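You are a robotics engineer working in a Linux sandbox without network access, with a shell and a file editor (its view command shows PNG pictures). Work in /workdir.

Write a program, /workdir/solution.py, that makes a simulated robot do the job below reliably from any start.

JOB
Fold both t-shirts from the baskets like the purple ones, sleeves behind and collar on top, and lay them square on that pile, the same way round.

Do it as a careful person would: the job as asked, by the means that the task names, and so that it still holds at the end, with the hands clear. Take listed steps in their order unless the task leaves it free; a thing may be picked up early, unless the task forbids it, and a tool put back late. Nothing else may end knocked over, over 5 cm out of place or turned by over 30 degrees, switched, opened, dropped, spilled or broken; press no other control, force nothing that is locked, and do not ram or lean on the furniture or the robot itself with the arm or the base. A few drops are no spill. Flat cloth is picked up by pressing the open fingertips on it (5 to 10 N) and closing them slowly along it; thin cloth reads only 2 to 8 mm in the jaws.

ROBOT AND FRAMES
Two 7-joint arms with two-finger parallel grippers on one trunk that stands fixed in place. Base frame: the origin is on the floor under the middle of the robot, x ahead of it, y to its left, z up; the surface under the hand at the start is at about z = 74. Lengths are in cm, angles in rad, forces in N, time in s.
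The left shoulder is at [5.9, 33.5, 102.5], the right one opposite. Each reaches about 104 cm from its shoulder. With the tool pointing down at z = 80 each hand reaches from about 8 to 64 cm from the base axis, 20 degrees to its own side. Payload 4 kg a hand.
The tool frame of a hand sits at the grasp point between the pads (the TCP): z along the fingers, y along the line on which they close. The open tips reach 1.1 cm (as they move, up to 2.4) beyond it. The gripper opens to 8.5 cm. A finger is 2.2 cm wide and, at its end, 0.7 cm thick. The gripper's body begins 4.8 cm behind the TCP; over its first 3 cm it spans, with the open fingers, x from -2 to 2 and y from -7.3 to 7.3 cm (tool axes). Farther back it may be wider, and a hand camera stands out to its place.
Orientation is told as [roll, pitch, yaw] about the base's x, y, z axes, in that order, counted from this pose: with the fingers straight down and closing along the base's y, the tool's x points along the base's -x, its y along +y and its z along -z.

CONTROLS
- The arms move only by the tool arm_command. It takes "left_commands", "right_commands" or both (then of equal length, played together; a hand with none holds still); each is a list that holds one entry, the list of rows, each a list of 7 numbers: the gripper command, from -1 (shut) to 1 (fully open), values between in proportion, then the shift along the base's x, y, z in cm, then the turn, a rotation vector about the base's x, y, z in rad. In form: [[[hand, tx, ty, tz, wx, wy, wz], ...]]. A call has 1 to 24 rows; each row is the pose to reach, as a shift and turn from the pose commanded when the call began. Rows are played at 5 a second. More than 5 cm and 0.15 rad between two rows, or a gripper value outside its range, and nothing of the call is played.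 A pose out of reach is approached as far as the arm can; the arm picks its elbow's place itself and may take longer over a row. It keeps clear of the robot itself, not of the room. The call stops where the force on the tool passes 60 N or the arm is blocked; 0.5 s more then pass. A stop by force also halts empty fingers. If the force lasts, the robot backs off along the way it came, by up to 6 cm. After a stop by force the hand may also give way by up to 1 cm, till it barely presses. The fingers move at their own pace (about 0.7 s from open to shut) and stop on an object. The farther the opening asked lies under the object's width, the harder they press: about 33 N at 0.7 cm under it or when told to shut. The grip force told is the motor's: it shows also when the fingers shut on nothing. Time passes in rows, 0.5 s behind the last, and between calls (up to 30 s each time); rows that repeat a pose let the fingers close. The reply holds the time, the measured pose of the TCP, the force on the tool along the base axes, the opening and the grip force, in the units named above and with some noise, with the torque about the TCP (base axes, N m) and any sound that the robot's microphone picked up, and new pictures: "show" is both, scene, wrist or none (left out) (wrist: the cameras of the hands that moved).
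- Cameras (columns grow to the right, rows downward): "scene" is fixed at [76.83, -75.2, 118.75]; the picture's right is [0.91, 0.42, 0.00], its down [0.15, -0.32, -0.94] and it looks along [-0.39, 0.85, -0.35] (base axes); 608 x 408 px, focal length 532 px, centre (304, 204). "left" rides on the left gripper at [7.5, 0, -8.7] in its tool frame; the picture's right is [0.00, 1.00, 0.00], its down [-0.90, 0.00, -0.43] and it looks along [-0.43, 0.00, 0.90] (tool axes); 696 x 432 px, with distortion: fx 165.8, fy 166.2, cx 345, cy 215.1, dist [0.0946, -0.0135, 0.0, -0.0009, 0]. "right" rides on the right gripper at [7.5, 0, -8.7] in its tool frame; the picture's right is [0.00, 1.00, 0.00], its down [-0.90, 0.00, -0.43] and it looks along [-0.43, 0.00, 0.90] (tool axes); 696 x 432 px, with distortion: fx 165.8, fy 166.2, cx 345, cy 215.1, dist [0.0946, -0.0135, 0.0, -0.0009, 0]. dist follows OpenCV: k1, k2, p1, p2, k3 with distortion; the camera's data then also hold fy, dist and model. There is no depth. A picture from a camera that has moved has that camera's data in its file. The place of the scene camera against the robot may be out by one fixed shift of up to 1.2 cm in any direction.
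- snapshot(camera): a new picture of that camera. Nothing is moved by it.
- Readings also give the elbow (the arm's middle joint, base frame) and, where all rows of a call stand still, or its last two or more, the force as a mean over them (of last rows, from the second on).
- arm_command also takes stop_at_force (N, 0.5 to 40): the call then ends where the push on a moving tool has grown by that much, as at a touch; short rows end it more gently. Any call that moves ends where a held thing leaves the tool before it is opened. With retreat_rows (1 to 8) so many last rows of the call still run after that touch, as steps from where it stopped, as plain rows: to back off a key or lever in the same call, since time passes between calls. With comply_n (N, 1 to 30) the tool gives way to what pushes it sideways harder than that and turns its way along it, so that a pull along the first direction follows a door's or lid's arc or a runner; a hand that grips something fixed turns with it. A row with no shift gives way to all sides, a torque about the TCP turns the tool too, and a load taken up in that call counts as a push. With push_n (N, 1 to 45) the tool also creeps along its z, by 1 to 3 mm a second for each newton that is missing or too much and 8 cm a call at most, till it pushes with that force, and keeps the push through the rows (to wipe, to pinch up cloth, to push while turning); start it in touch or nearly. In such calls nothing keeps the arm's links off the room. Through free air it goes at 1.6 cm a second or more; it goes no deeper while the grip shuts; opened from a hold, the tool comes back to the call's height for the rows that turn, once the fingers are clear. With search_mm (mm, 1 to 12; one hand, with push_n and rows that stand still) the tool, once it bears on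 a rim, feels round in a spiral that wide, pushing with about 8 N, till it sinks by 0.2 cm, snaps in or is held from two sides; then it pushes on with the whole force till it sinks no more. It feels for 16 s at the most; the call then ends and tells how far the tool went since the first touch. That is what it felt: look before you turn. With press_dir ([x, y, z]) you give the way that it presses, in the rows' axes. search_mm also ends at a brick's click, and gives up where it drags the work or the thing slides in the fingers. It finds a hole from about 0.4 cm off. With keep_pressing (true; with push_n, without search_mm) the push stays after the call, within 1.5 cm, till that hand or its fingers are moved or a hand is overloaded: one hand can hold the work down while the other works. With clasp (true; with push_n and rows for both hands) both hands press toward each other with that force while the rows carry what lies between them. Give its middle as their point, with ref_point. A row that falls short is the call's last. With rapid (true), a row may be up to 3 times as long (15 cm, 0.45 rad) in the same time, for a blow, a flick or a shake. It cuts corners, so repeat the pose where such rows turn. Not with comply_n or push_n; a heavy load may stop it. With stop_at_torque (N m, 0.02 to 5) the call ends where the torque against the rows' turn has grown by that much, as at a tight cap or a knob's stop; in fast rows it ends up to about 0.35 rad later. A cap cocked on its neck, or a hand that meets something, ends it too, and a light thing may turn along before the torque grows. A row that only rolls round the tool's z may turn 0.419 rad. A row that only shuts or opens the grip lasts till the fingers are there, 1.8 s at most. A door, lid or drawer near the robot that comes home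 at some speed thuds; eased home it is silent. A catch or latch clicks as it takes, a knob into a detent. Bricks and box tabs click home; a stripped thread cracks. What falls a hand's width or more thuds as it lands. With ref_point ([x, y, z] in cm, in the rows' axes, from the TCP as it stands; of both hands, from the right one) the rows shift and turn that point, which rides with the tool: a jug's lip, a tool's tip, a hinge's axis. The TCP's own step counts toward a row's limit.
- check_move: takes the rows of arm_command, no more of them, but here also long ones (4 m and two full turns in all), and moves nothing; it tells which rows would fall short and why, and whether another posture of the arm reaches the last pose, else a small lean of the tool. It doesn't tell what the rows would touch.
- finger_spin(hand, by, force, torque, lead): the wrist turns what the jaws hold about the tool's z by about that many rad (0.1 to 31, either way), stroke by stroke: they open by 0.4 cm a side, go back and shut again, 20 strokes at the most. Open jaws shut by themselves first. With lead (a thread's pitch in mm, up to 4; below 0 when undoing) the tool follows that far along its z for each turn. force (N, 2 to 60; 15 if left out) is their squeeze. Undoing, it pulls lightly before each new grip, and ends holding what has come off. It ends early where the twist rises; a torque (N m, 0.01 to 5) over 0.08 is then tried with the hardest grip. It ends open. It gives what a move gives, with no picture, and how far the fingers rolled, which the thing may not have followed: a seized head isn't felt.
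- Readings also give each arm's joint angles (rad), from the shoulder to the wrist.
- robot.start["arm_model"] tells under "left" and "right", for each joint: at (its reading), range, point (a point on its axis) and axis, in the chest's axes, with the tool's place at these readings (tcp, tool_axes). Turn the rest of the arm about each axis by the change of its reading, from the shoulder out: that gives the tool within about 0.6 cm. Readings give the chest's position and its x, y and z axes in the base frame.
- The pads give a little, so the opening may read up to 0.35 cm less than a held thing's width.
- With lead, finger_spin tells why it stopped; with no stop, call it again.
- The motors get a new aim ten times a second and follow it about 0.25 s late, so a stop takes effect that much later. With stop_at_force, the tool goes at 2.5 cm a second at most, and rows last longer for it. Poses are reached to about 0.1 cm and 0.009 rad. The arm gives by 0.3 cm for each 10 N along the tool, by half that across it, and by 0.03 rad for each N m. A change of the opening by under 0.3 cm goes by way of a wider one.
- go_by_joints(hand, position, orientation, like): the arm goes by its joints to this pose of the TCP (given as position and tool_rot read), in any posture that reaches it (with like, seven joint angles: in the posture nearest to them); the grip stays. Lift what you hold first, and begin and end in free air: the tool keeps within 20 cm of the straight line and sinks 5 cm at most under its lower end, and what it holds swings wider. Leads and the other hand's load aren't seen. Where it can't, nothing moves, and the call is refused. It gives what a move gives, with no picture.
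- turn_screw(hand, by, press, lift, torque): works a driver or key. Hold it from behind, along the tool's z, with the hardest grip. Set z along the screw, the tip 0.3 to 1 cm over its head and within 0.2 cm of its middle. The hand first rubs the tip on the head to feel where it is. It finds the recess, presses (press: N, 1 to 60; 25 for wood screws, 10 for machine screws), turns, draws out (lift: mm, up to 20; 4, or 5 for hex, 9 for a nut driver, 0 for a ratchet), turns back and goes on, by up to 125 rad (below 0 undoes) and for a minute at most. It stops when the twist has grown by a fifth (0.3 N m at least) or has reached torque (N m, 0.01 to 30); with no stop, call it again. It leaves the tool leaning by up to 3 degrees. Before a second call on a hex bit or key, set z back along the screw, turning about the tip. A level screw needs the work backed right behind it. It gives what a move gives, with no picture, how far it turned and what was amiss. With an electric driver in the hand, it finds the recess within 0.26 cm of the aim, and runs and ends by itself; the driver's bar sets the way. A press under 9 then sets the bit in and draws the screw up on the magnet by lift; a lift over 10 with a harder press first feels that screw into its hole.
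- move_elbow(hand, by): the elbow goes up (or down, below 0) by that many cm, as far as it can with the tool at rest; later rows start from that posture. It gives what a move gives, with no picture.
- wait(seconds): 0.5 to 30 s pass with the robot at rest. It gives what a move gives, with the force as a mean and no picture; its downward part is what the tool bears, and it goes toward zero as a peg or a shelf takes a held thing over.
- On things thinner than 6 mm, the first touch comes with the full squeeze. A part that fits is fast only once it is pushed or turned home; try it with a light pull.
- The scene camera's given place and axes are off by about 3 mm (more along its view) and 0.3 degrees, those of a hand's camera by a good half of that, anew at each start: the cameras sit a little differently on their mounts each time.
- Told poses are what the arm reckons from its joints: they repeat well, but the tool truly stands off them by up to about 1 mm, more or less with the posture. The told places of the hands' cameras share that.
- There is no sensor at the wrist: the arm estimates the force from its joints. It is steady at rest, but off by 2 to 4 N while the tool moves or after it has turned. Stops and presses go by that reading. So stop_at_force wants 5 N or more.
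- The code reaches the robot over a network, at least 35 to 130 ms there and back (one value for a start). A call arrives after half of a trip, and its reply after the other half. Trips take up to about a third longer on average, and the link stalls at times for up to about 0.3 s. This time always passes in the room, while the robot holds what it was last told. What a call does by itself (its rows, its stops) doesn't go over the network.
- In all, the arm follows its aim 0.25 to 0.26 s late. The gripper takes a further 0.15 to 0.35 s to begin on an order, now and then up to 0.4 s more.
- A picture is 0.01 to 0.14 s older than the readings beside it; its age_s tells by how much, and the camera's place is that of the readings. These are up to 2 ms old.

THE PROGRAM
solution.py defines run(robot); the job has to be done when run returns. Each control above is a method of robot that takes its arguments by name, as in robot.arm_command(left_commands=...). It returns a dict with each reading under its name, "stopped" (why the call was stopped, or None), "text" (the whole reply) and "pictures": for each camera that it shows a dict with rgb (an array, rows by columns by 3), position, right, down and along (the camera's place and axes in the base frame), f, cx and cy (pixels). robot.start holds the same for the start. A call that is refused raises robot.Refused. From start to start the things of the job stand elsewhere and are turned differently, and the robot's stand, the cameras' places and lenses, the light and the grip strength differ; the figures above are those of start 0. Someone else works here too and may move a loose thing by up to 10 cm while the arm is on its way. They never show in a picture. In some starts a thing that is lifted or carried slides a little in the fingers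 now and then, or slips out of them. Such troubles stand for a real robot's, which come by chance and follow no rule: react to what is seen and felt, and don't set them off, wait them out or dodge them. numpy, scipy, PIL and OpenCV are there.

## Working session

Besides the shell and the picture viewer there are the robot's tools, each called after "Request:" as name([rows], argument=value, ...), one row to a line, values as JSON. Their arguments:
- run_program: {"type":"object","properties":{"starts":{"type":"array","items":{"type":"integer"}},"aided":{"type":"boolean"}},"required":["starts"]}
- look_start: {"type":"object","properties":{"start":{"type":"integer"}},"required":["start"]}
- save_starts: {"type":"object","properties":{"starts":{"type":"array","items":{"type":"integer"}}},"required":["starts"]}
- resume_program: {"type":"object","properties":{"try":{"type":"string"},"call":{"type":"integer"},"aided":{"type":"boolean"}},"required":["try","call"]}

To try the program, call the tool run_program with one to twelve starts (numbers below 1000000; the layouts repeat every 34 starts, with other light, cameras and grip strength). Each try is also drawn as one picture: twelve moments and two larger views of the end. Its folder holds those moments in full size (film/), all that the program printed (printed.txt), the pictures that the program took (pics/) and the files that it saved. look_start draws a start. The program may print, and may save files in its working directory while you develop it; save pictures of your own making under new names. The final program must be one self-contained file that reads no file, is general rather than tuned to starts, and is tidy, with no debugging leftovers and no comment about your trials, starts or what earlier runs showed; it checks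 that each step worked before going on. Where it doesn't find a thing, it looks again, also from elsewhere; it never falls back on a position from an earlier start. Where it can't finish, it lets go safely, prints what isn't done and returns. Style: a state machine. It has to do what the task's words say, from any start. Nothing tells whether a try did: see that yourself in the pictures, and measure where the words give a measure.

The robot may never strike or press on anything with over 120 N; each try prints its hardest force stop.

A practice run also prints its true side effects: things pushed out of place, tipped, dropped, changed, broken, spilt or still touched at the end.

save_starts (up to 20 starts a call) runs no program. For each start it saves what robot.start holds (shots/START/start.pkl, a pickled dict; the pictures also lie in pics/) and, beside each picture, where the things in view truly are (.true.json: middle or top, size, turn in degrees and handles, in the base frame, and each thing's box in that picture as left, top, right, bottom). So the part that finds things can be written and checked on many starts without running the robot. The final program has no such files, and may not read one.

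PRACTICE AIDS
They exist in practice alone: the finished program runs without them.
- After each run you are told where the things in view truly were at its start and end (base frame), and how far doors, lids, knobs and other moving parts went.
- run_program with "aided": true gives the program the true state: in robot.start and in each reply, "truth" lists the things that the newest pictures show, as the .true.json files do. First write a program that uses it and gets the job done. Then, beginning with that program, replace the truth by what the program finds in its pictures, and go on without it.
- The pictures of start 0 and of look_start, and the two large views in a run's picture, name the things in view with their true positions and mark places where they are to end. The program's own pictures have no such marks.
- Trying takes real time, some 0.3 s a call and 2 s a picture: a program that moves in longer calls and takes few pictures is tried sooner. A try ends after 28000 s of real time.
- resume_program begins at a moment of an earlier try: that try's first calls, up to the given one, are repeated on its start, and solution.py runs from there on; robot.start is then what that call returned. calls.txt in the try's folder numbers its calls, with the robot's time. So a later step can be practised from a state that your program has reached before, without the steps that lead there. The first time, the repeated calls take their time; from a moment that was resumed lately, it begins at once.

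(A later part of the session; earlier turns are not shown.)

```bash
cd /workdir; cat src/p1_vision.py; cat dev/g1.py; cat dev/x2.py; cat dev/e9.py; cat dev/mk.sh; cat dev/ed.py; cat dev/r1.py
```

```text
# ---------------------------------------------------------------- pictures

GRIPPER_IN_PICTURE = np.array([(20, 432), (145, 295), (195, 282), (228, 268), (262, 226), (298, 226),
                               (298, 270), (276, 312), (414, 312), (392, 270), (392, 226), (428, 226),
                               (462, 268), (495, 282), (545, 295), (670, 432)])


def project(picture, points):
    """Where points of space show in a hand camera's picture; far outside it if they do not."""
    rays = points - np.asarray(picture["position"])
    depth = np.maximum(rays @ np.asarray(picture["along"]), 1e-3)
    x, y = rays @ np.asarray(picture["right"]) / depth, rays @ np.asarray(picture["down"]) / depth
    k1, k2, p1, p2, k3 = picture["dist"]
    r2 = x * x + y * y
    gain = 1 + k1 * r2 + k2 * r2 ** 2 + k3 * r2 ** 3
    u = picture["f"] * (x * gain + 2 * p1 * x * y + p2 * (r2 + 2 * x * x)) + picture["cx"]
    v = picture["fy"] * (y * gain + 2 * p2 * x * y + p1 * (r2 + 2 * y * y)) + picture["cy"]
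    return [np.where(r2 < 4.5, pixel, -99).astype(np.float32) for pixel in (u, v)]


def brightness(rgb):
    return np.maximum(rgb.max(-1), 25.0)


def warmth(rgb):
    return (rgb[..., 0] - rgb[..., 2]) / brightness(rgb)


def hue(rgb):
    """From 0 for red to 1 for yellow."""
    return (rgb[..., 1] - rgb[..., 2]) / np.maximum(rgb[..., 0] - rgb[..., 2], 5.0)


def is_purple(rgb):
    red, green, blue = np.moveaxis(rgb, -1, 0) / brightness(rgb)
    return (red - green > 0.03) & (blue - green > 0.12)


def is_table(rgb):
    red, green, blue = np.moveaxis(rgb, -1, 0) / brightness(rgb)
    glaring = (rgb.min(-1) > 205) & (green - red > -0.015) & (red - blue < 0.12)
    return (green - red > 0.01) & (blue - red > 0.02) | glaring


class TopView:
    """Hand camera pictures redrawn as from straight above, true to scale at one height."""

    def __init__(self, pictures, z, centre, span, cell=0.25):
        self.cell, self.origin, self.z = cell, centre - np.divide(span, 2), z
        steps = [np.arange(0, extent, cell) for extent in np.broadcast_to(span, 2)]
        self.points = self.origin + np.stack(np.meshgrid(*steps, indexing="ij"), -1)
        self.eyes = np.array([picture["position"] for picture in pictures])
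        layers, seen = [], []
        for picture in pictures:
            u, v = project(picture, np.dstack([self.points, np.full(self.points.shape[:2], z)]))
            clear = cv2.fillPoly(np.ones(picture["rgb"].shape[:2], np.uint8), [GRIPPER_IN_PICTURE], 0)
            smooth = cv2.GaussianBlur(np.asarray(picture["rgb"], np.float32), (0, 0), 0.7)
            layers.append(cv2.remap(smooth, u, v, cv2.INTER_LINEAR, borderMode=cv2.BORDER_REPLICATE))
            seen.append(cv2.remap(clear, u, v, cv2.INTER_NEAREST) > 0)
        self.rgb, self.seen = np.array(layers), np.array(seen)

    def at(self, image, points):
        cells = np.rint((points - self.origin) / self.cell).astype(int)
        return image[np.clip(cells[..., 0], 0, image.shape[0] - 1), np.clip(cells[..., 1], 0, image.shape[1] - 1)]

    def agreed(self, masks):
        """The cells that are marked in every picture that sees them."""
        return (masks | ~self.seen).all(0) & self.seen.any(0)

    def covered_by(self, box, margin):
        """For each picture, the cells that a box stands on or hides."""
        shadows = []
        for eye in self.eyes:
            at_top = eye[:2] + (self.points - eye[:2]) * (eye[2] - box.top) / (eye[2] - self.z)
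            shadows.append(np.minimum(box.distance(self.points), box.distance(at_top)) < margin)
        return np.array(shadows)

    def disc(self, diameter):
        return cv2.getStructuringElement(cv2.MORPH_ELLIPSE, (int(diameter / self.cell) | 1,) * 2)

    def blobs(self, mask, least_area):
        """The connected parts of a mask with their holes filled, largest first."""
        mask = cv2.morphologyEx(mask.astype(np.uint8), cv2.MORPH_OPEN, self.disc(0.8))
        contours = cv2.findContours(mask, cv2.RETR_EXTERNAL, cv2.CHAIN_APPROX_NONE)[0]
        large = [contour for contour in contours if cv2.contourArea(contour) * self.cell ** 2 > least_area]
        return [Blob(self, contour) for contour in sorted(large, key=cv2.contourArea, reverse=True)]


class Blob:
    """A patch of a top view."""

    def __init__(self, view, contour):
        self.view = view
        self.mask = cv2.drawContours(np.zeros(view.points.shape[:2], np.uint8), [contour], 0, 1, -1) > 0
        self.outline = view.origin + contour[:, 0, ::-1] * view.cell
        self.points = view.points[self.mask]
        self.centre, self.area = self.points.mean(0), len(self.points) * view.cell ** 2

    def tips(self):
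        """The corners and lobes of the outline."""
        disc = self.view.disc(7).astype(np.float32)
        share = self.view.at(cv2.filter2D(self.mask.astype(np.float32), -1, disc / disc.sum()), self.outline)
        tips = []
        for index in np.argsort(share)[:np.count_nonzero(share < 0.43)]:
            if all(length(self.outline[index] - tip) > 4.5 for tip in tips):
                tips.append(self.outline[index])
        return np.array(tips or [self.outline[share.argmin()]])

    def outward(self, tip):
        return unit(tip - self.points[length(self.points - tip) < 6].mean(0))

    def inner(self, margin):
        return cv2.erode(self.mask.astype(np.uint8), self.view.disc(margin)) > 0

    def inner_points(self, margin):
        return self.view.points[self.inner(margin)]

    def extents(self, frame, axis, stations):
        """For stations along one axis of a frame: where the patch begins and ends along the other."""
        local = frame.local(self.points)
        slabs = np.abs(local[:, axis] - np.reshape(stations, (-1, 1))) < 0.5
        ends = [pick(np.where(slabs, local[:, 1 - axis], void), 1) for pick, void in ((np.min, np.inf), (np.max, -np.inf))]
        return np.where(slabs.any(1), ends, 0.0)

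    def centred(self, frame, stations):
        """The frame set on the patch's middle line, as it runs at these stations along it."""
        slope, offset = np.polyfit(stations, self.extents(frame, 0, stations).mean(0), 1)
        return replace(frame, centre=frame.point(0, offset), angle=frame.angle + np.degrees(np.arctan(slope)))

    def rectangle(self, angle):
        """The rectangle that the patch fills, turned about as given."""
        box, spread = Box(self.centre, angle), np.linspace(-0.36, 0.36, 13)
        for _ in range(2):
            extent = np.ptp(box.local(self.points), axis=0)
            box = self.centred(box, spread * extent[0])
            bounds = np.array([np.median(self.extents(box, axis, spread * extent[axis]), 1) for axis in (1, 0)])
            box = replace(box, centre=box.point(*bounds.mean(1)), size=tuple(np.ptp(bounds, axis=1)))
        return box

    def overhang(self, box):
        return box.distance(self.outline).max()

    def span(self, frame):
        """Where the patch begins and ends along a frame's first axis."""
        along = frame.local(self.outline)[:, 0]
        return along.min(), along.max()

    def colours(self):
        return self.view.rgb[self.view.seen & self.mask]

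    def shows_print(self):
        beads = self.view.seen & self.inner(2.5) & (warmth(self.view.rgb) < -0.1)
        return beads.any(0).sum() * self.view.cell ** 2 > 3.0


def best_placement(score, centre, angle, reach, swing):
    """Searches, coarse to fine, for the place and angle near the given ones with the highest score."""
    best = vec(*centre, angle)
    for spans, steps in (((reach, reach, swing), (0.7, 0.7, 3.0)), ((0.8, 0.8, 3.0), (0.2, 0.2, 0.5))):
        options = best + combinations(*(np.arange(-span, span + step / 2, step) for span, step in zip(spans, steps)))
        scores = np.concatenate([score(part[:, None, :2], part[:, None, 2])
                                 for part in np.array_split(options, len(options) // 4000 + 1)])
        best = options[scores.argmax()]
    return best[:2], best[2], scores.max()


def rectangle_edge(size, count=12):
    """Points along the straight parts of a rectangle's sides, and the outward direction at each."""
    normals = np.repeat(towards(vec(0, 90, 180, 270)), count, 0)
    slide = np.tile(np.linspace(-0.8, 0.8, count), 4)[:, None] * rotated(normals, 90.0)
    return (normals + slide) * np.divide(size, 2), normals


# ---------------------------------------------------------------- finding the things on the table

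def whole_table(pictures, z):
    return TopView(pictures, z, vec(65, 15), (120, 200), 0.5)


def find_table_edge(pictures, axis, side, low, high):
    """Where the table top ends toward one side of an axis, sought between two corners."""
    view = whole_table(pictures, TABLE)
    seen, table, warm = view.seen, is_table(view.rgb), warmth(view.rgb)
    edge = ((view.points > low) & (view.points < high)).all(-1)
    for cells in (1, 3):
        inner, outer = (lambda image, way=way: np.roll(image, way * side * cells, 1 + axis) for way in (1, -1))
        edge = edge & inner(seen & table) & outer(seen) & (outer(warm) - inner(warm) > 0.1)
    votes = edge.any(0).sum(1 - axis)
    if votes.max() * view.cell < 10:
        return None
    return view.origin[axis] + view.cell * np.median(np.flatnonzero(votes > 0.8 * votes.max()))


def find_heaps(pictures, least_warmth=0.45):
    """The rough places of the shirts in their baskets, from left to right."""
    view = whole_table(pictures, BASKET_TOP)
    strong = ((warmth(view.rgb) > least_warmth) & view.seen).any(0)
    strong = cv2.morphologyEx(strong.astype(np.uint8), cv2.MORPH_OPEN, view.disc(2))
    strong = cv2.morphologyEx(strong, cv2.MORPH_CLOSE, view.disc(3))
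    return sorted((blob.centre for blob in view.blobs(strong, 90)[:2]), key=lambda centre: -centre[1])


def find_baskets(pictures):
    """The two baskets from left to right, each sought around its shirt."""
    for least_warmth in (0.45, 0.38, 0.31, 0.24):
        baskets = [find_basket(pictures, heap, 8) for heap in find_heaps(pictures, least_warmth)]
        if len(baskets) == 2 and all(baskets) and baskets[0].centre[1] - baskets[1].centre[1] > 24:
            return baskets
    return None


def find_basket(pictures, near, reach):
    """The basket around a place, found by its rim."""
    view = TopView(pictures, BASKET_TOP, near, 2 * reach + 42)
    edge, normals = rectangle_edge(np.subtract(BASKET_SIZE, 0.4))
    layers = np.log(view.rgb + 20)
    weights = view.seen * (length(view.eyes - vec(*near, BASKET_TOP)) ** -3.0)[:, None, None]
    weights /= weights.sum(0) + 1e-12
    directions = np.arange(0, 180, 15)
    contrast = np.zeros(view.points.shape[:2] + (len(directions),), np.float32)
    for index, direction in enumerate(directions):
        for layer, weight in zip(layers, weights):
            ahead, behind = (view.at(layer, view.points + way * 0.6 * towards(direction)) for way in (1, -1))
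            contrast[..., index] += weight * np.minimum(length(layer - ahead) + length(layer - behind), 0.7)

    def score(centre, angle):
        cells = np.rint((centre + rotated(edge, angle) - view.origin) / view.cell).astype(int)
        across = np.rint((heading(normals) + angle) / 15).astype(int)
        at_rim = lambda turn: contrast[cells[..., 0], cells[..., 1], (across + turn) % len(directions)]
        return (at_rim(0) - at_rim(len(directions) // 2)).mean(-1)

    centre, angle, fit = best_placement(score, near, 0.0, reach, 90)
    return Box(centre, wrap(angle, 180), BASKET_SIZE, BASKET_TOP) if fit > 0.17 else None


def find_purple(pictures):
    """The rough place of the purple pile."""
    view = whole_table(pictures, PILE_TOP)
    deep = view.rgb[..., 2] - view.rgb[..., 1] > 0.24 * brightness(view.rgb)
    blobs = view.blobs((is_purple(view.rgb) & deep & view.seen).any(0), 120)
    return blobs[0].centre if blobs else None


def find_pile(pictures, guess, reach, swing):
    """The pile near a guess, by its purple foot on the sides that face a camera and by its top on the others."""
    views = foot, top = [TopView(pictures, z, guess.centre, 2 * reach + 36) for z in (TABLE + 1.0, guess.top - 1.0)]
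    soft = lambda masks: [cv2.GaussianBlur(mask.astype(np.float32), (0, 0), 2.6) for mask in masks]
    solid = [soft(view.seen * (is_purple(view.rgb) + 0.4 * (warmth(view.rgb) > 0.36))) for view in views]
    table = [soft(is_table(view.rgb) & view.seen) for view in views]
    edge, normals = rectangle_edge(np.subtract(PILE_SIZE, (0.8, 0.7)))
    edge = edge * (1 + edge[:, :1] * vec(0, 0.003))

    def score(centre, angle):
        points, outward, fits = centre + rotated(edge, angle), rotated(normals, angle), []
        for index, eye in enumerate(foot.eyes):
            low, high = (view.at(solid[level][index], points - 0.7 * outward)
                         * view.at(table[level][index], points + 0.7 * outward) for level, view in enumerate(views))
            fits.append(np.where(((eye[:2] - points) * outward).sum(-1) > 0, low, high).mean(-1))
        return np.mean(fits, 0)

    centre, angle, fit = best_placement(score, guess.centre, guess.angle, reach, swing)
    return replace(guess, centre=centre, angle=angle) if fit > 0.11 else None


# ---------------------------------------------------------------- reading a shirt

def find_shirt(view, table, baskets):
    """The largest piece of warm-coloured cloth on the table, told from the baskets by their own colour."""
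    warm = warmth(view.rgb)
    level = np.where(view.rgb.min(-1) > 165, 0.08, 0.15)
    glaring = (view.rgb.min(-1) > 165) & (warm > -0.1)
    for basket in baskets:
        inside = view.seen & (basket.distance(view.points) < -1)
        for layer, cover in enumerate(view.covered_by(basket, 1.5)):
            own = np.percentile(warm[layer][inside[layer]], 25) if inside[layer].sum() > 800 else 0.3
            level[layer][cover], glaring[layer][cover] = max(own + 0.21, 0.15), False
    cloth = view.agreed((warm > level) | glaring) & (view.seen & (warm > level)).any(0) & (table.distance(view.points) < 0)
    blobs = view.blobs(cv2.morphologyEx(cloth.astype(np.uint8), cv2.MORPH_CLOSE, view.disc(1.0)), 120)
    return next((blob for blob in blobs if np.percentile(warmth(blob.colours()), 90) > 0.4), None)


def find_hem(shirt, front):
    """The hem, if it lies open: a box on its middle, as wide as it is, that points away from the collar."""
    best, least = None, 1.15
    down = np.arange(3, 16, 3)
    for left, right in permutations(shirt.tips(), 2):
        width = length(left - right)
        hem = Box((left + right) / 2, wrap(heading(left - right) - 90), (0.0, width))
        begin, end = shirt.span(hem)
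        if not 25.5 < width < 35 or end > 2.5 or begin > -22 or hem.centre[0] < front + 1.5:
            continue
        flank = width / 2 + (SHIRT_WIDTH - width) / 2 * down / down[-1]
        model = [hem.point(0, across) for across in np.linspace(-0.5, 0.5, 12) * width]
        model += [hem.point(-depth, side * across) for depth, across in zip(down, flank) for side in (-1, 1)]
        misfit = length(np.array(model)[:, None] - shirt.outline).min(1).mean() + 0.08 * abs(width - 30.5)
        if misfit < least:
            best, least = hem, misfit
    return best


def flat_body(shirt, hem, least_sleeve):
    """The rectangle of the shirt's body, from collar to hem, if it lies flat with its sleeves that far out."""
    stations = np.arange(-21.0, -2.0, 2.0)
    frame = shirt.centred(hem, stations)
    collar, bottom = shirt.extents(frame, 1, np.arange(-8.0, 8.1, 2.0))
    collar, bottom = collar.min(), np.median(bottom)
    sides = np.abs(shirt.extents(frame, 0, stations))
    shoulders = shirt.extents(frame, 0, [collar + 12]) * vec(-1, 1)[:, None]
    neck = np.abs(shirt.extents(frame, 0, [collar + 1.5])).max()
    if not -5.5 < bottom - collar - SHIRT_LENGTH < 2.2 or np.abs(sides - SHIRT_WIDTH / 2).max() > 1.8:
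        return None
    if shoulders.min() < least_sleeve or neck > 11:
        return None
    return replace(frame, centre=frame.point((collar + bottom) / 2, 0), size=(bottom - collar, 2 * np.median(sides)))

class Job(Job):
    def look(self): self.shirt=self.see_shirt()
    def fold_across(self):
        strip = self.shirt.rectangle(self.body.angle)
        collar = self.shirt.extents(strip, 1, np.arange(-7.0, 7.1, 2.0))[0].min()
        along = strip.size[0] / 2 - 1.2
        sides = self.shirt.extents(strip, 0, [along - 1])[:, 0] + vec(1, -1) * 3.0
        travel = 2 * (along - collar - FOLDED_LENGTH) - CROSS_ALLOWANCE
        log('  travel',travel)
        self.fold([strip.point(along, across) for across in sides], strip.angle+90, [travel] * 2, -towards(strip.angle), 35.0, 3.0)
        self.package = Box(strip.point(collar + FOLDED_LENGTH / 2, 0), strip.angle, PILE_SIZE, TABLE + 4.5)
    def see_package(self):
        place = self.package
        self.shirt = self.shirt_in(self.look_over(place.centre, TABLE - 8), place.centre, 70, TABLE + 1.2)
        self.package = replace(self.shirt.rectangle(place.angle), top=place.top)
def run(robot):
    r,job=resumed(robot); S={'cur':'look','k':0,'film':('stack',)}
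    if MOCK: mock_resumed(job,S)
    instrument(r,job,S); setup(job,r,S)
    steps(r,job,S,['look','fold_across','see_package','see_pile','stack','check_stack'])

DEV.update(shirts=2,limit=5200,lays=16,troubles=9)
def snap(r,name,cams=('scene',)):
    if MOCK: return
    for c in cams:
        p=r.r.snapshot(camera=c); r.keep(p); r.n+=1; r.rec.append((r.n,'snapshot',{'camera':c},{x:y for x,y in p.items() if x!='pictures'})); p=p['pictures'][c]
        cv2.imwrite(f's_{name}_{c}.png',np.asarray(p['rgb'])[:,:,::-1]); pickle.dump({k:v for k,v in p.items() if k!='rgb'},open(f's_{name}_{c}.pkl','wb'))
def setup(job,r,S):
    a=job.arms; S['st']=0; cs=job.check_stack
    def check_stack():
        p=job.pile; S['st']+=1; name=('orange','yellow')[len(job.waiting)==2]+' t-shirt'; out=cs()
        log('   TRUTH',[{k:v for k,v in t.items() if k not in('box',)} for n,t in r.truth.items() if 'pile' in n or n==name],'PILE',(p.centre.round(1).tolist(),round(float(p.angle),1),p.top))
        snap(r,f"{S['st']}4",('scene',))
        return out
    job.check_stack=check_stack

DEV={'shirts':2,'limit':2700,'lays':9,'troubles':6}
def fake_blob(P):
    v=TopView.__new__(TopView); c=np.mean(P,0); v.cell=0.25; v.origin=c-40; v.z=74
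    v.points=v.origin+np.stack(np.meshgrid(np.arange(0,80,.25),np.arange(0,80,.25),indexing='ij'),-1)
    v.rgb=np.full((1,320,320,3),(200,170,50),np.float32); v.seen=np.ones((1,320,320),bool)
    m=cv2.fillPoly(np.zeros((320,320),np.uint8),[np.rint((np.array(P)-v.origin)/.25).astype(np.int32)[:,::-1]],1)
    return v.blobs(m,50)[0]
def install_mock(job,S):
    L=LAYOUT[START%34]; G=globals()
    G['find_heaps']=lambda p,*a:[vec(*L['cb'][:2]),vec(*L['gb'][:2])]; Blob.shows_print=lambda b:S['cur']=='check_stack'; G['find_purple']=lambda p:vec(*L['pile'])
    G['find_pile']=lambda p,g,a,b:g; G['find_table_edge']=lambda p,ax,*a:(L['x0'],L['pile'][1]+19.5)[ax]
    def fb(p,near,re):
        for b in job.baskets.values():
            if length(b.centre-near)<1: return b
        return [Box(vec(*L[k][:2]),L[k][2]+90,BASKET_SIZE,BASKET_TOP) for k in ('cb','gb') if length(near-L[k][:2])<1][0]
    G['find_basket']=fb
    def shirt_in(*a,**k):
        st=S['cur']; last=S['last']; o=vec(job.near,job.middle)
        if st=='next_shirt':
            side=job.waiting[0]; S['n']=0
            return fake_blob(job.baskets[side].centre+rotated(np.array([(15,0),(9,4),(4,10),(-6,10),(-12,2),(-8,-8),(3,-10),(9,-4)]),135. if side=='left' else -45.))
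        if st=='inspect' and last=='lay_by_one_end': return fake_blob(job.ends[0][0]+rotated(np.array([(2,0),(-8,4),(-35,9),(-42,12),(-44,7),(-38,1),(-47,-9),(-25,-10),(-6,-2)]),142.))
        if st=='inspect' and last=='lay_by_two_ends': return fake_blob(o+np.array([(3,22),(10,20),(11,16),(37,15),(37,-15),(11,-16),(10,-20),(3,-22)]))
        if st=='inspect': return fake_blob(o+np.array([(0,5),(5,15),(10,23),(15,20),(15,15.7),(42,15.7),(42,-15.7),(15,-15.7),(15,-20),(9,-21),(5,-15),(0,-5)]))
        if st=='fold_sides':
            S['n']+=1
            if S['n']==1: return fake_blob(o+np.array([(0,6),(2,9.3),(43,9.3),(43,-15.7),(15,-15.7),(15,-21),(8,-22),(3,-15),(0,-6)]))
            return fake_blob(o+np.array([(0,9.3),(43,9.3),(43,-9.3),(0,-9.3)]))
        if st=='check_package': return fake_blob(o+np.array([(0,9.3),(21.7,9.3),(21.7,-9.3),(0,-9.3)]))
        return fake_blob(job.pile.corners()[[0,1,3,2]])
    job.shirt_in=shirt_in
def draw(view,blob,name,marks=()):
    im=np.zeros(view.rgb.shape[1:],np.float32)
    for k in range(len(view.rgb))[::-1]: im[view.seen[k]]=view.rgb[k][view.seen[k]]
    im=np.ascontiguousarray(im.clip(0,255).astype(np.uint8)[::-1,::-1,::-1]); H,W=im.shape[:2]
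    px=lambda p:np.rint(vec(W-1,H-1)-((np.asarray(p)[...,:2]-view.origin)/view.cell)[...,::-1]).astype(np.int32)
    cv2.polylines(im,[px(blob.outline)],True,(255,0,255),1)
    for p,c in marks: cv2.circle(im,tuple(int(x) for x in px(p)),3,c,-1)
    c=px(blob.centre); R=120 if blob.area>560 else 72
    cv2.imwrite(name,cv2.getRectSubPix(im,(2*R,2*R),(float(c[0]),float(c[1]))))
def run(robot):
    r=Spy(robot); job=Job(r); a=job.arms; S={'cur':None,'last':None,'k':0}
    if MOCK: install_mock(job,S)
    inner=job.shirt_in
    def T(): return r.truth.get({'left':'yellow t-shirt','right':'orange t-shirt'}[job.waiting[0]],{}) if job.waiting else {}
    def shirt_in(*x,**k):
        b=inner(*x,**k); t=T(); S['k']+=1
        if b is not None and not MOCK:
            marks=[(c,col) for c,col in zip(t.get('own_corners',[]),[(255,0,0),(255,255,0),(0,0,255),(0,120,0)])]+([(t['neck'],(0,0,0))] if 'neck' in t else [])
            draw(b.view,b,f"o_{S['k']:02d}_{S['cur'] if S['cur']!='inspect' else S['last']}.png",marks)
            bx=b.rectangle(0.); pickle.dump((b.view.origin,b.view.cell,b.view.points.shape,b.outline,t,job.body and (job.body.centre,job.body.angle,job.body.size)),open(f"b_{S['k']:02d}.pkl",'wb'))
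            log(f"   seen {S['k']} c{b.centre.round(1)} area {b.area:.0f} rect {np.round(bx.size,1)} a{bx.angle:.1f} c{bx.centre.round(1)} over {b.overhang(bx):.1f} print {b.shows_print()} | top {t.get('top_z')} open {t.get('lies_open')} neck {t.get('neck')}")
        return b
    job.shirt_in=shirt_in
    plan=a.plan
    def plan2(ch,route):
        out=plan(ch,route); log('   grips',{h:q.round(0).astype(int).tolist() for h,q in out[0].items()},'end',{h:q.round(0).astype(int).tolist() for h,q in out[1][-1][-1].items()}); return out
    a.plan=plan2
    rp=job.read_pile
    def rp2(*x):
        e=job.pile; ok=rp(*x)
        if not MOCK: log('   pile',r.n,ok,'top',round(e.top,1),'exp',e.centre.round(1),round(e.angle,1),'est',job.pile.centre.round(1),round(job.pile.angle,1),'true',[(t['centre'][:2],t['yaw']+90) for n,t in sorted(r.truth.items()) if 'pile' in n])
        return ok
    job.read_pile=rp2
    if 'setup' in globals(): setup(job,r,S)
    state,troubles=job.survey,0
    while state:
        S['last'],S['cur']=(S['cur'] if S['cur']!='inspect' else S['last']),state.__name__; r.log(S['cur'])
        if S['cur']=='next_shirt' and 2-len(job.waiting)>=DEV['shirts'] and job.waiting: break
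        if time.time()-T0>DEV.get('limit',1e9) or job.lays>DEV.get('lays',99): log('LIMIT'); break
        try: state=state()
        except (Trouble,robot.Refused) as e:
            log('TROUBLE',S['cur'],repr(e)[:200],[a.at[h].round(0).astype(int).tolist() for h in HANDS]); troubles+=1
            state=job.recover if troubles<DEV.get('troubles',25) else None
        except Exception: log(traceback.format_exc()[-1200:]); break
    r.log('end')
#!/bin/bash
cd /workdir/dev; cat ../src/p?_*.py hook.py lay.py "$@" > /workdir/solution.py
A='/workdir/src/p2_arms.py'; J='/workdir/src/p3_job.py'; V='/workdir/src/p1_vision.py'; H='/workdir/src/p0_head.py'
def sub(path,old,new,count=1):
    s=open(path).read(); assert s.count(old)==count,(path,old[:70],s.count(old)); open(path,'w').write(s.replace(old,new))
def between(path,a,b,new):
    s=open(path).read(); i=s.index(a); j=s.index(b,i) if b else len(s); open(path,'w').write(s[:i]+new+s[j:])

def resumed(robot,second=False):
    r=Spy(robot); st=dict(robot.start)
    log('start keys',[k for k in st if k in('arm_model','left_position','pictures')])
    if 'left_position' not in st: st.update(r.wait(seconds=0.5))
    st.setdefault('arm_model',MODEL); r.start=st; r.last=st
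    job=Job(r); a=job.arms; L=LAYOUT[START%34]
    job.front,job.wall=L['x0'],L['pile'][1]+19.7
    job.pile=Box(vec(*L['pile']),0.,PILE_SIZE,PILE_TOP)
    cb=Box(vec(*L['cb'][:2]),wrap(L['cb'][2]+90,180),BASKET_SIZE,BASKET_TOP)
    job.table=Box(vec(job.front+TABLE_DEPTH/2-2,job.wall-103),0.,(TABLE_DEPTH-5,200)); a.wall,job.near=job.wall,np.clip(30,job.front+2,job.front+6)
    job.middle=cb.corners()[:,1].min()-24
    job.basket_home=Box(vec(*L['gb'][:2]),wrap(L['gb'][2]+90,180),BASKET_SIZE,BASKET_TOP)
    job.baskets={'left':cb,'right':Box(vec(job.front+15,min(L['gb'][1],job.middle-38)),0.,BASKET_SIZE,BASKET_TOP)}
    for h in HANDS: a.at[h][WIDTH]=st[h+'_gripper_width']
    job.note_obstacles(); job.body=Box(vec(job.near+21.5,job.middle),0.,(43,31.5)); job.lays=1
    return r,job
def instrument(r,job,S):
    a=job.arms; inner=job.shirt_in
    def T(): return r.truth.get({'left':'yellow t-shirt','right':'orange t-shirt'}[job.waiting[0]],{}) if job.waiting else {}
    def shirt_in(*x,**k):
        b=inner(*x,**k); t=T(); S['k']+=1
        if b is not None and not MOCK:
            marks=[(c,col) for c,col in zip(t.get('own_corners',[]),[(255,0,0),(255,255,0),(0,0,255),(0,120,0)])]+([(t['neck'],(0,0,0))] if 'neck' in t else [])
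            draw(b.view,b,f"o_{S['k']:02d}_{S['cur']}.png",marks)
            bx=b.rectangle(0.); pickle.dump((b.view.origin,b.view.cell,b.view.points.shape,b.outline,t,job.body and (job.body.centre,job.body.angle,job.body.size)),open(f"b_{S['k']:02d}.pkl",'wb'))
            log(f"   seen {S['k']} c{b.centre.round(1)} area {b.area:.0f} rect {np.round(bx.size,1)} a{bx.angle:.1f} c{bx.centre.round(1)} over {b.overhang(bx):.1f} print {b.shows_print()} | top {t.get('top_z')} open {t.get('lies_open')} neck {t.get('neck')} own {t.get('own_corners')}")
        return b
    job.shirt_in=shirt_in
    plan=a.plan
    def plan2(ch,route):
        out=plan(ch,route); log('   grips',{h:q.round(0).astype(int).tolist() for h,q in out[0].items()},'end',{h:q.round(0).astype(int).tolist() for h,q in out[1][-1][-1].items()}); return out
    a.plan=plan2
    move=a.move
    def move2(path,step=4.4,**k):
        if S['cur'] in S.get('film',()) and all(a.at[h][WIDTH]==0 for h in HANDS) and all(q[WIDTH]==0 for q in path[0].values()) and len(path)>4 and not MOCK:
            for i in range(0,len(path),2):
                move(path[i:i+2],step,**k); S['f']=S.get('f',0)+1; snap(r,'f%02d'%S['f']); log('     film',S['f'],[r.last[h+'_gripper_width'] for h in HANDS],T().get('own_corners'))
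        else: move(path,step,**k)
    a.move=move2
def steps(r,job,S,names):
    for n in names:
        S['cur']=n; r.log(n)
        try: out=getattr(job,n)(); log('   ->',out and out.__name__)
        except Exception: log(traceback.format_exc()[-900:]); break
    r.log('end')
def mock_resumed(job,S):
    install_mock(job,S); o=vec(job.near,job.middle)
    def shirt_in(*a,**k):
        if S['cur']=='look': return fake_blob(o+np.array([(0,6),(1.5,9.3),(43,9.3),(43,-9.3),(1.5,-9.3),(0,-6)]))
        if S['cur']=='see_package': return fake_blob(job.package.corners()[[0,1,3,2]])
        return fake_blob(job.pile.corners()[[0,1,3,2]])
    job.shirt_in=shirt_in
```

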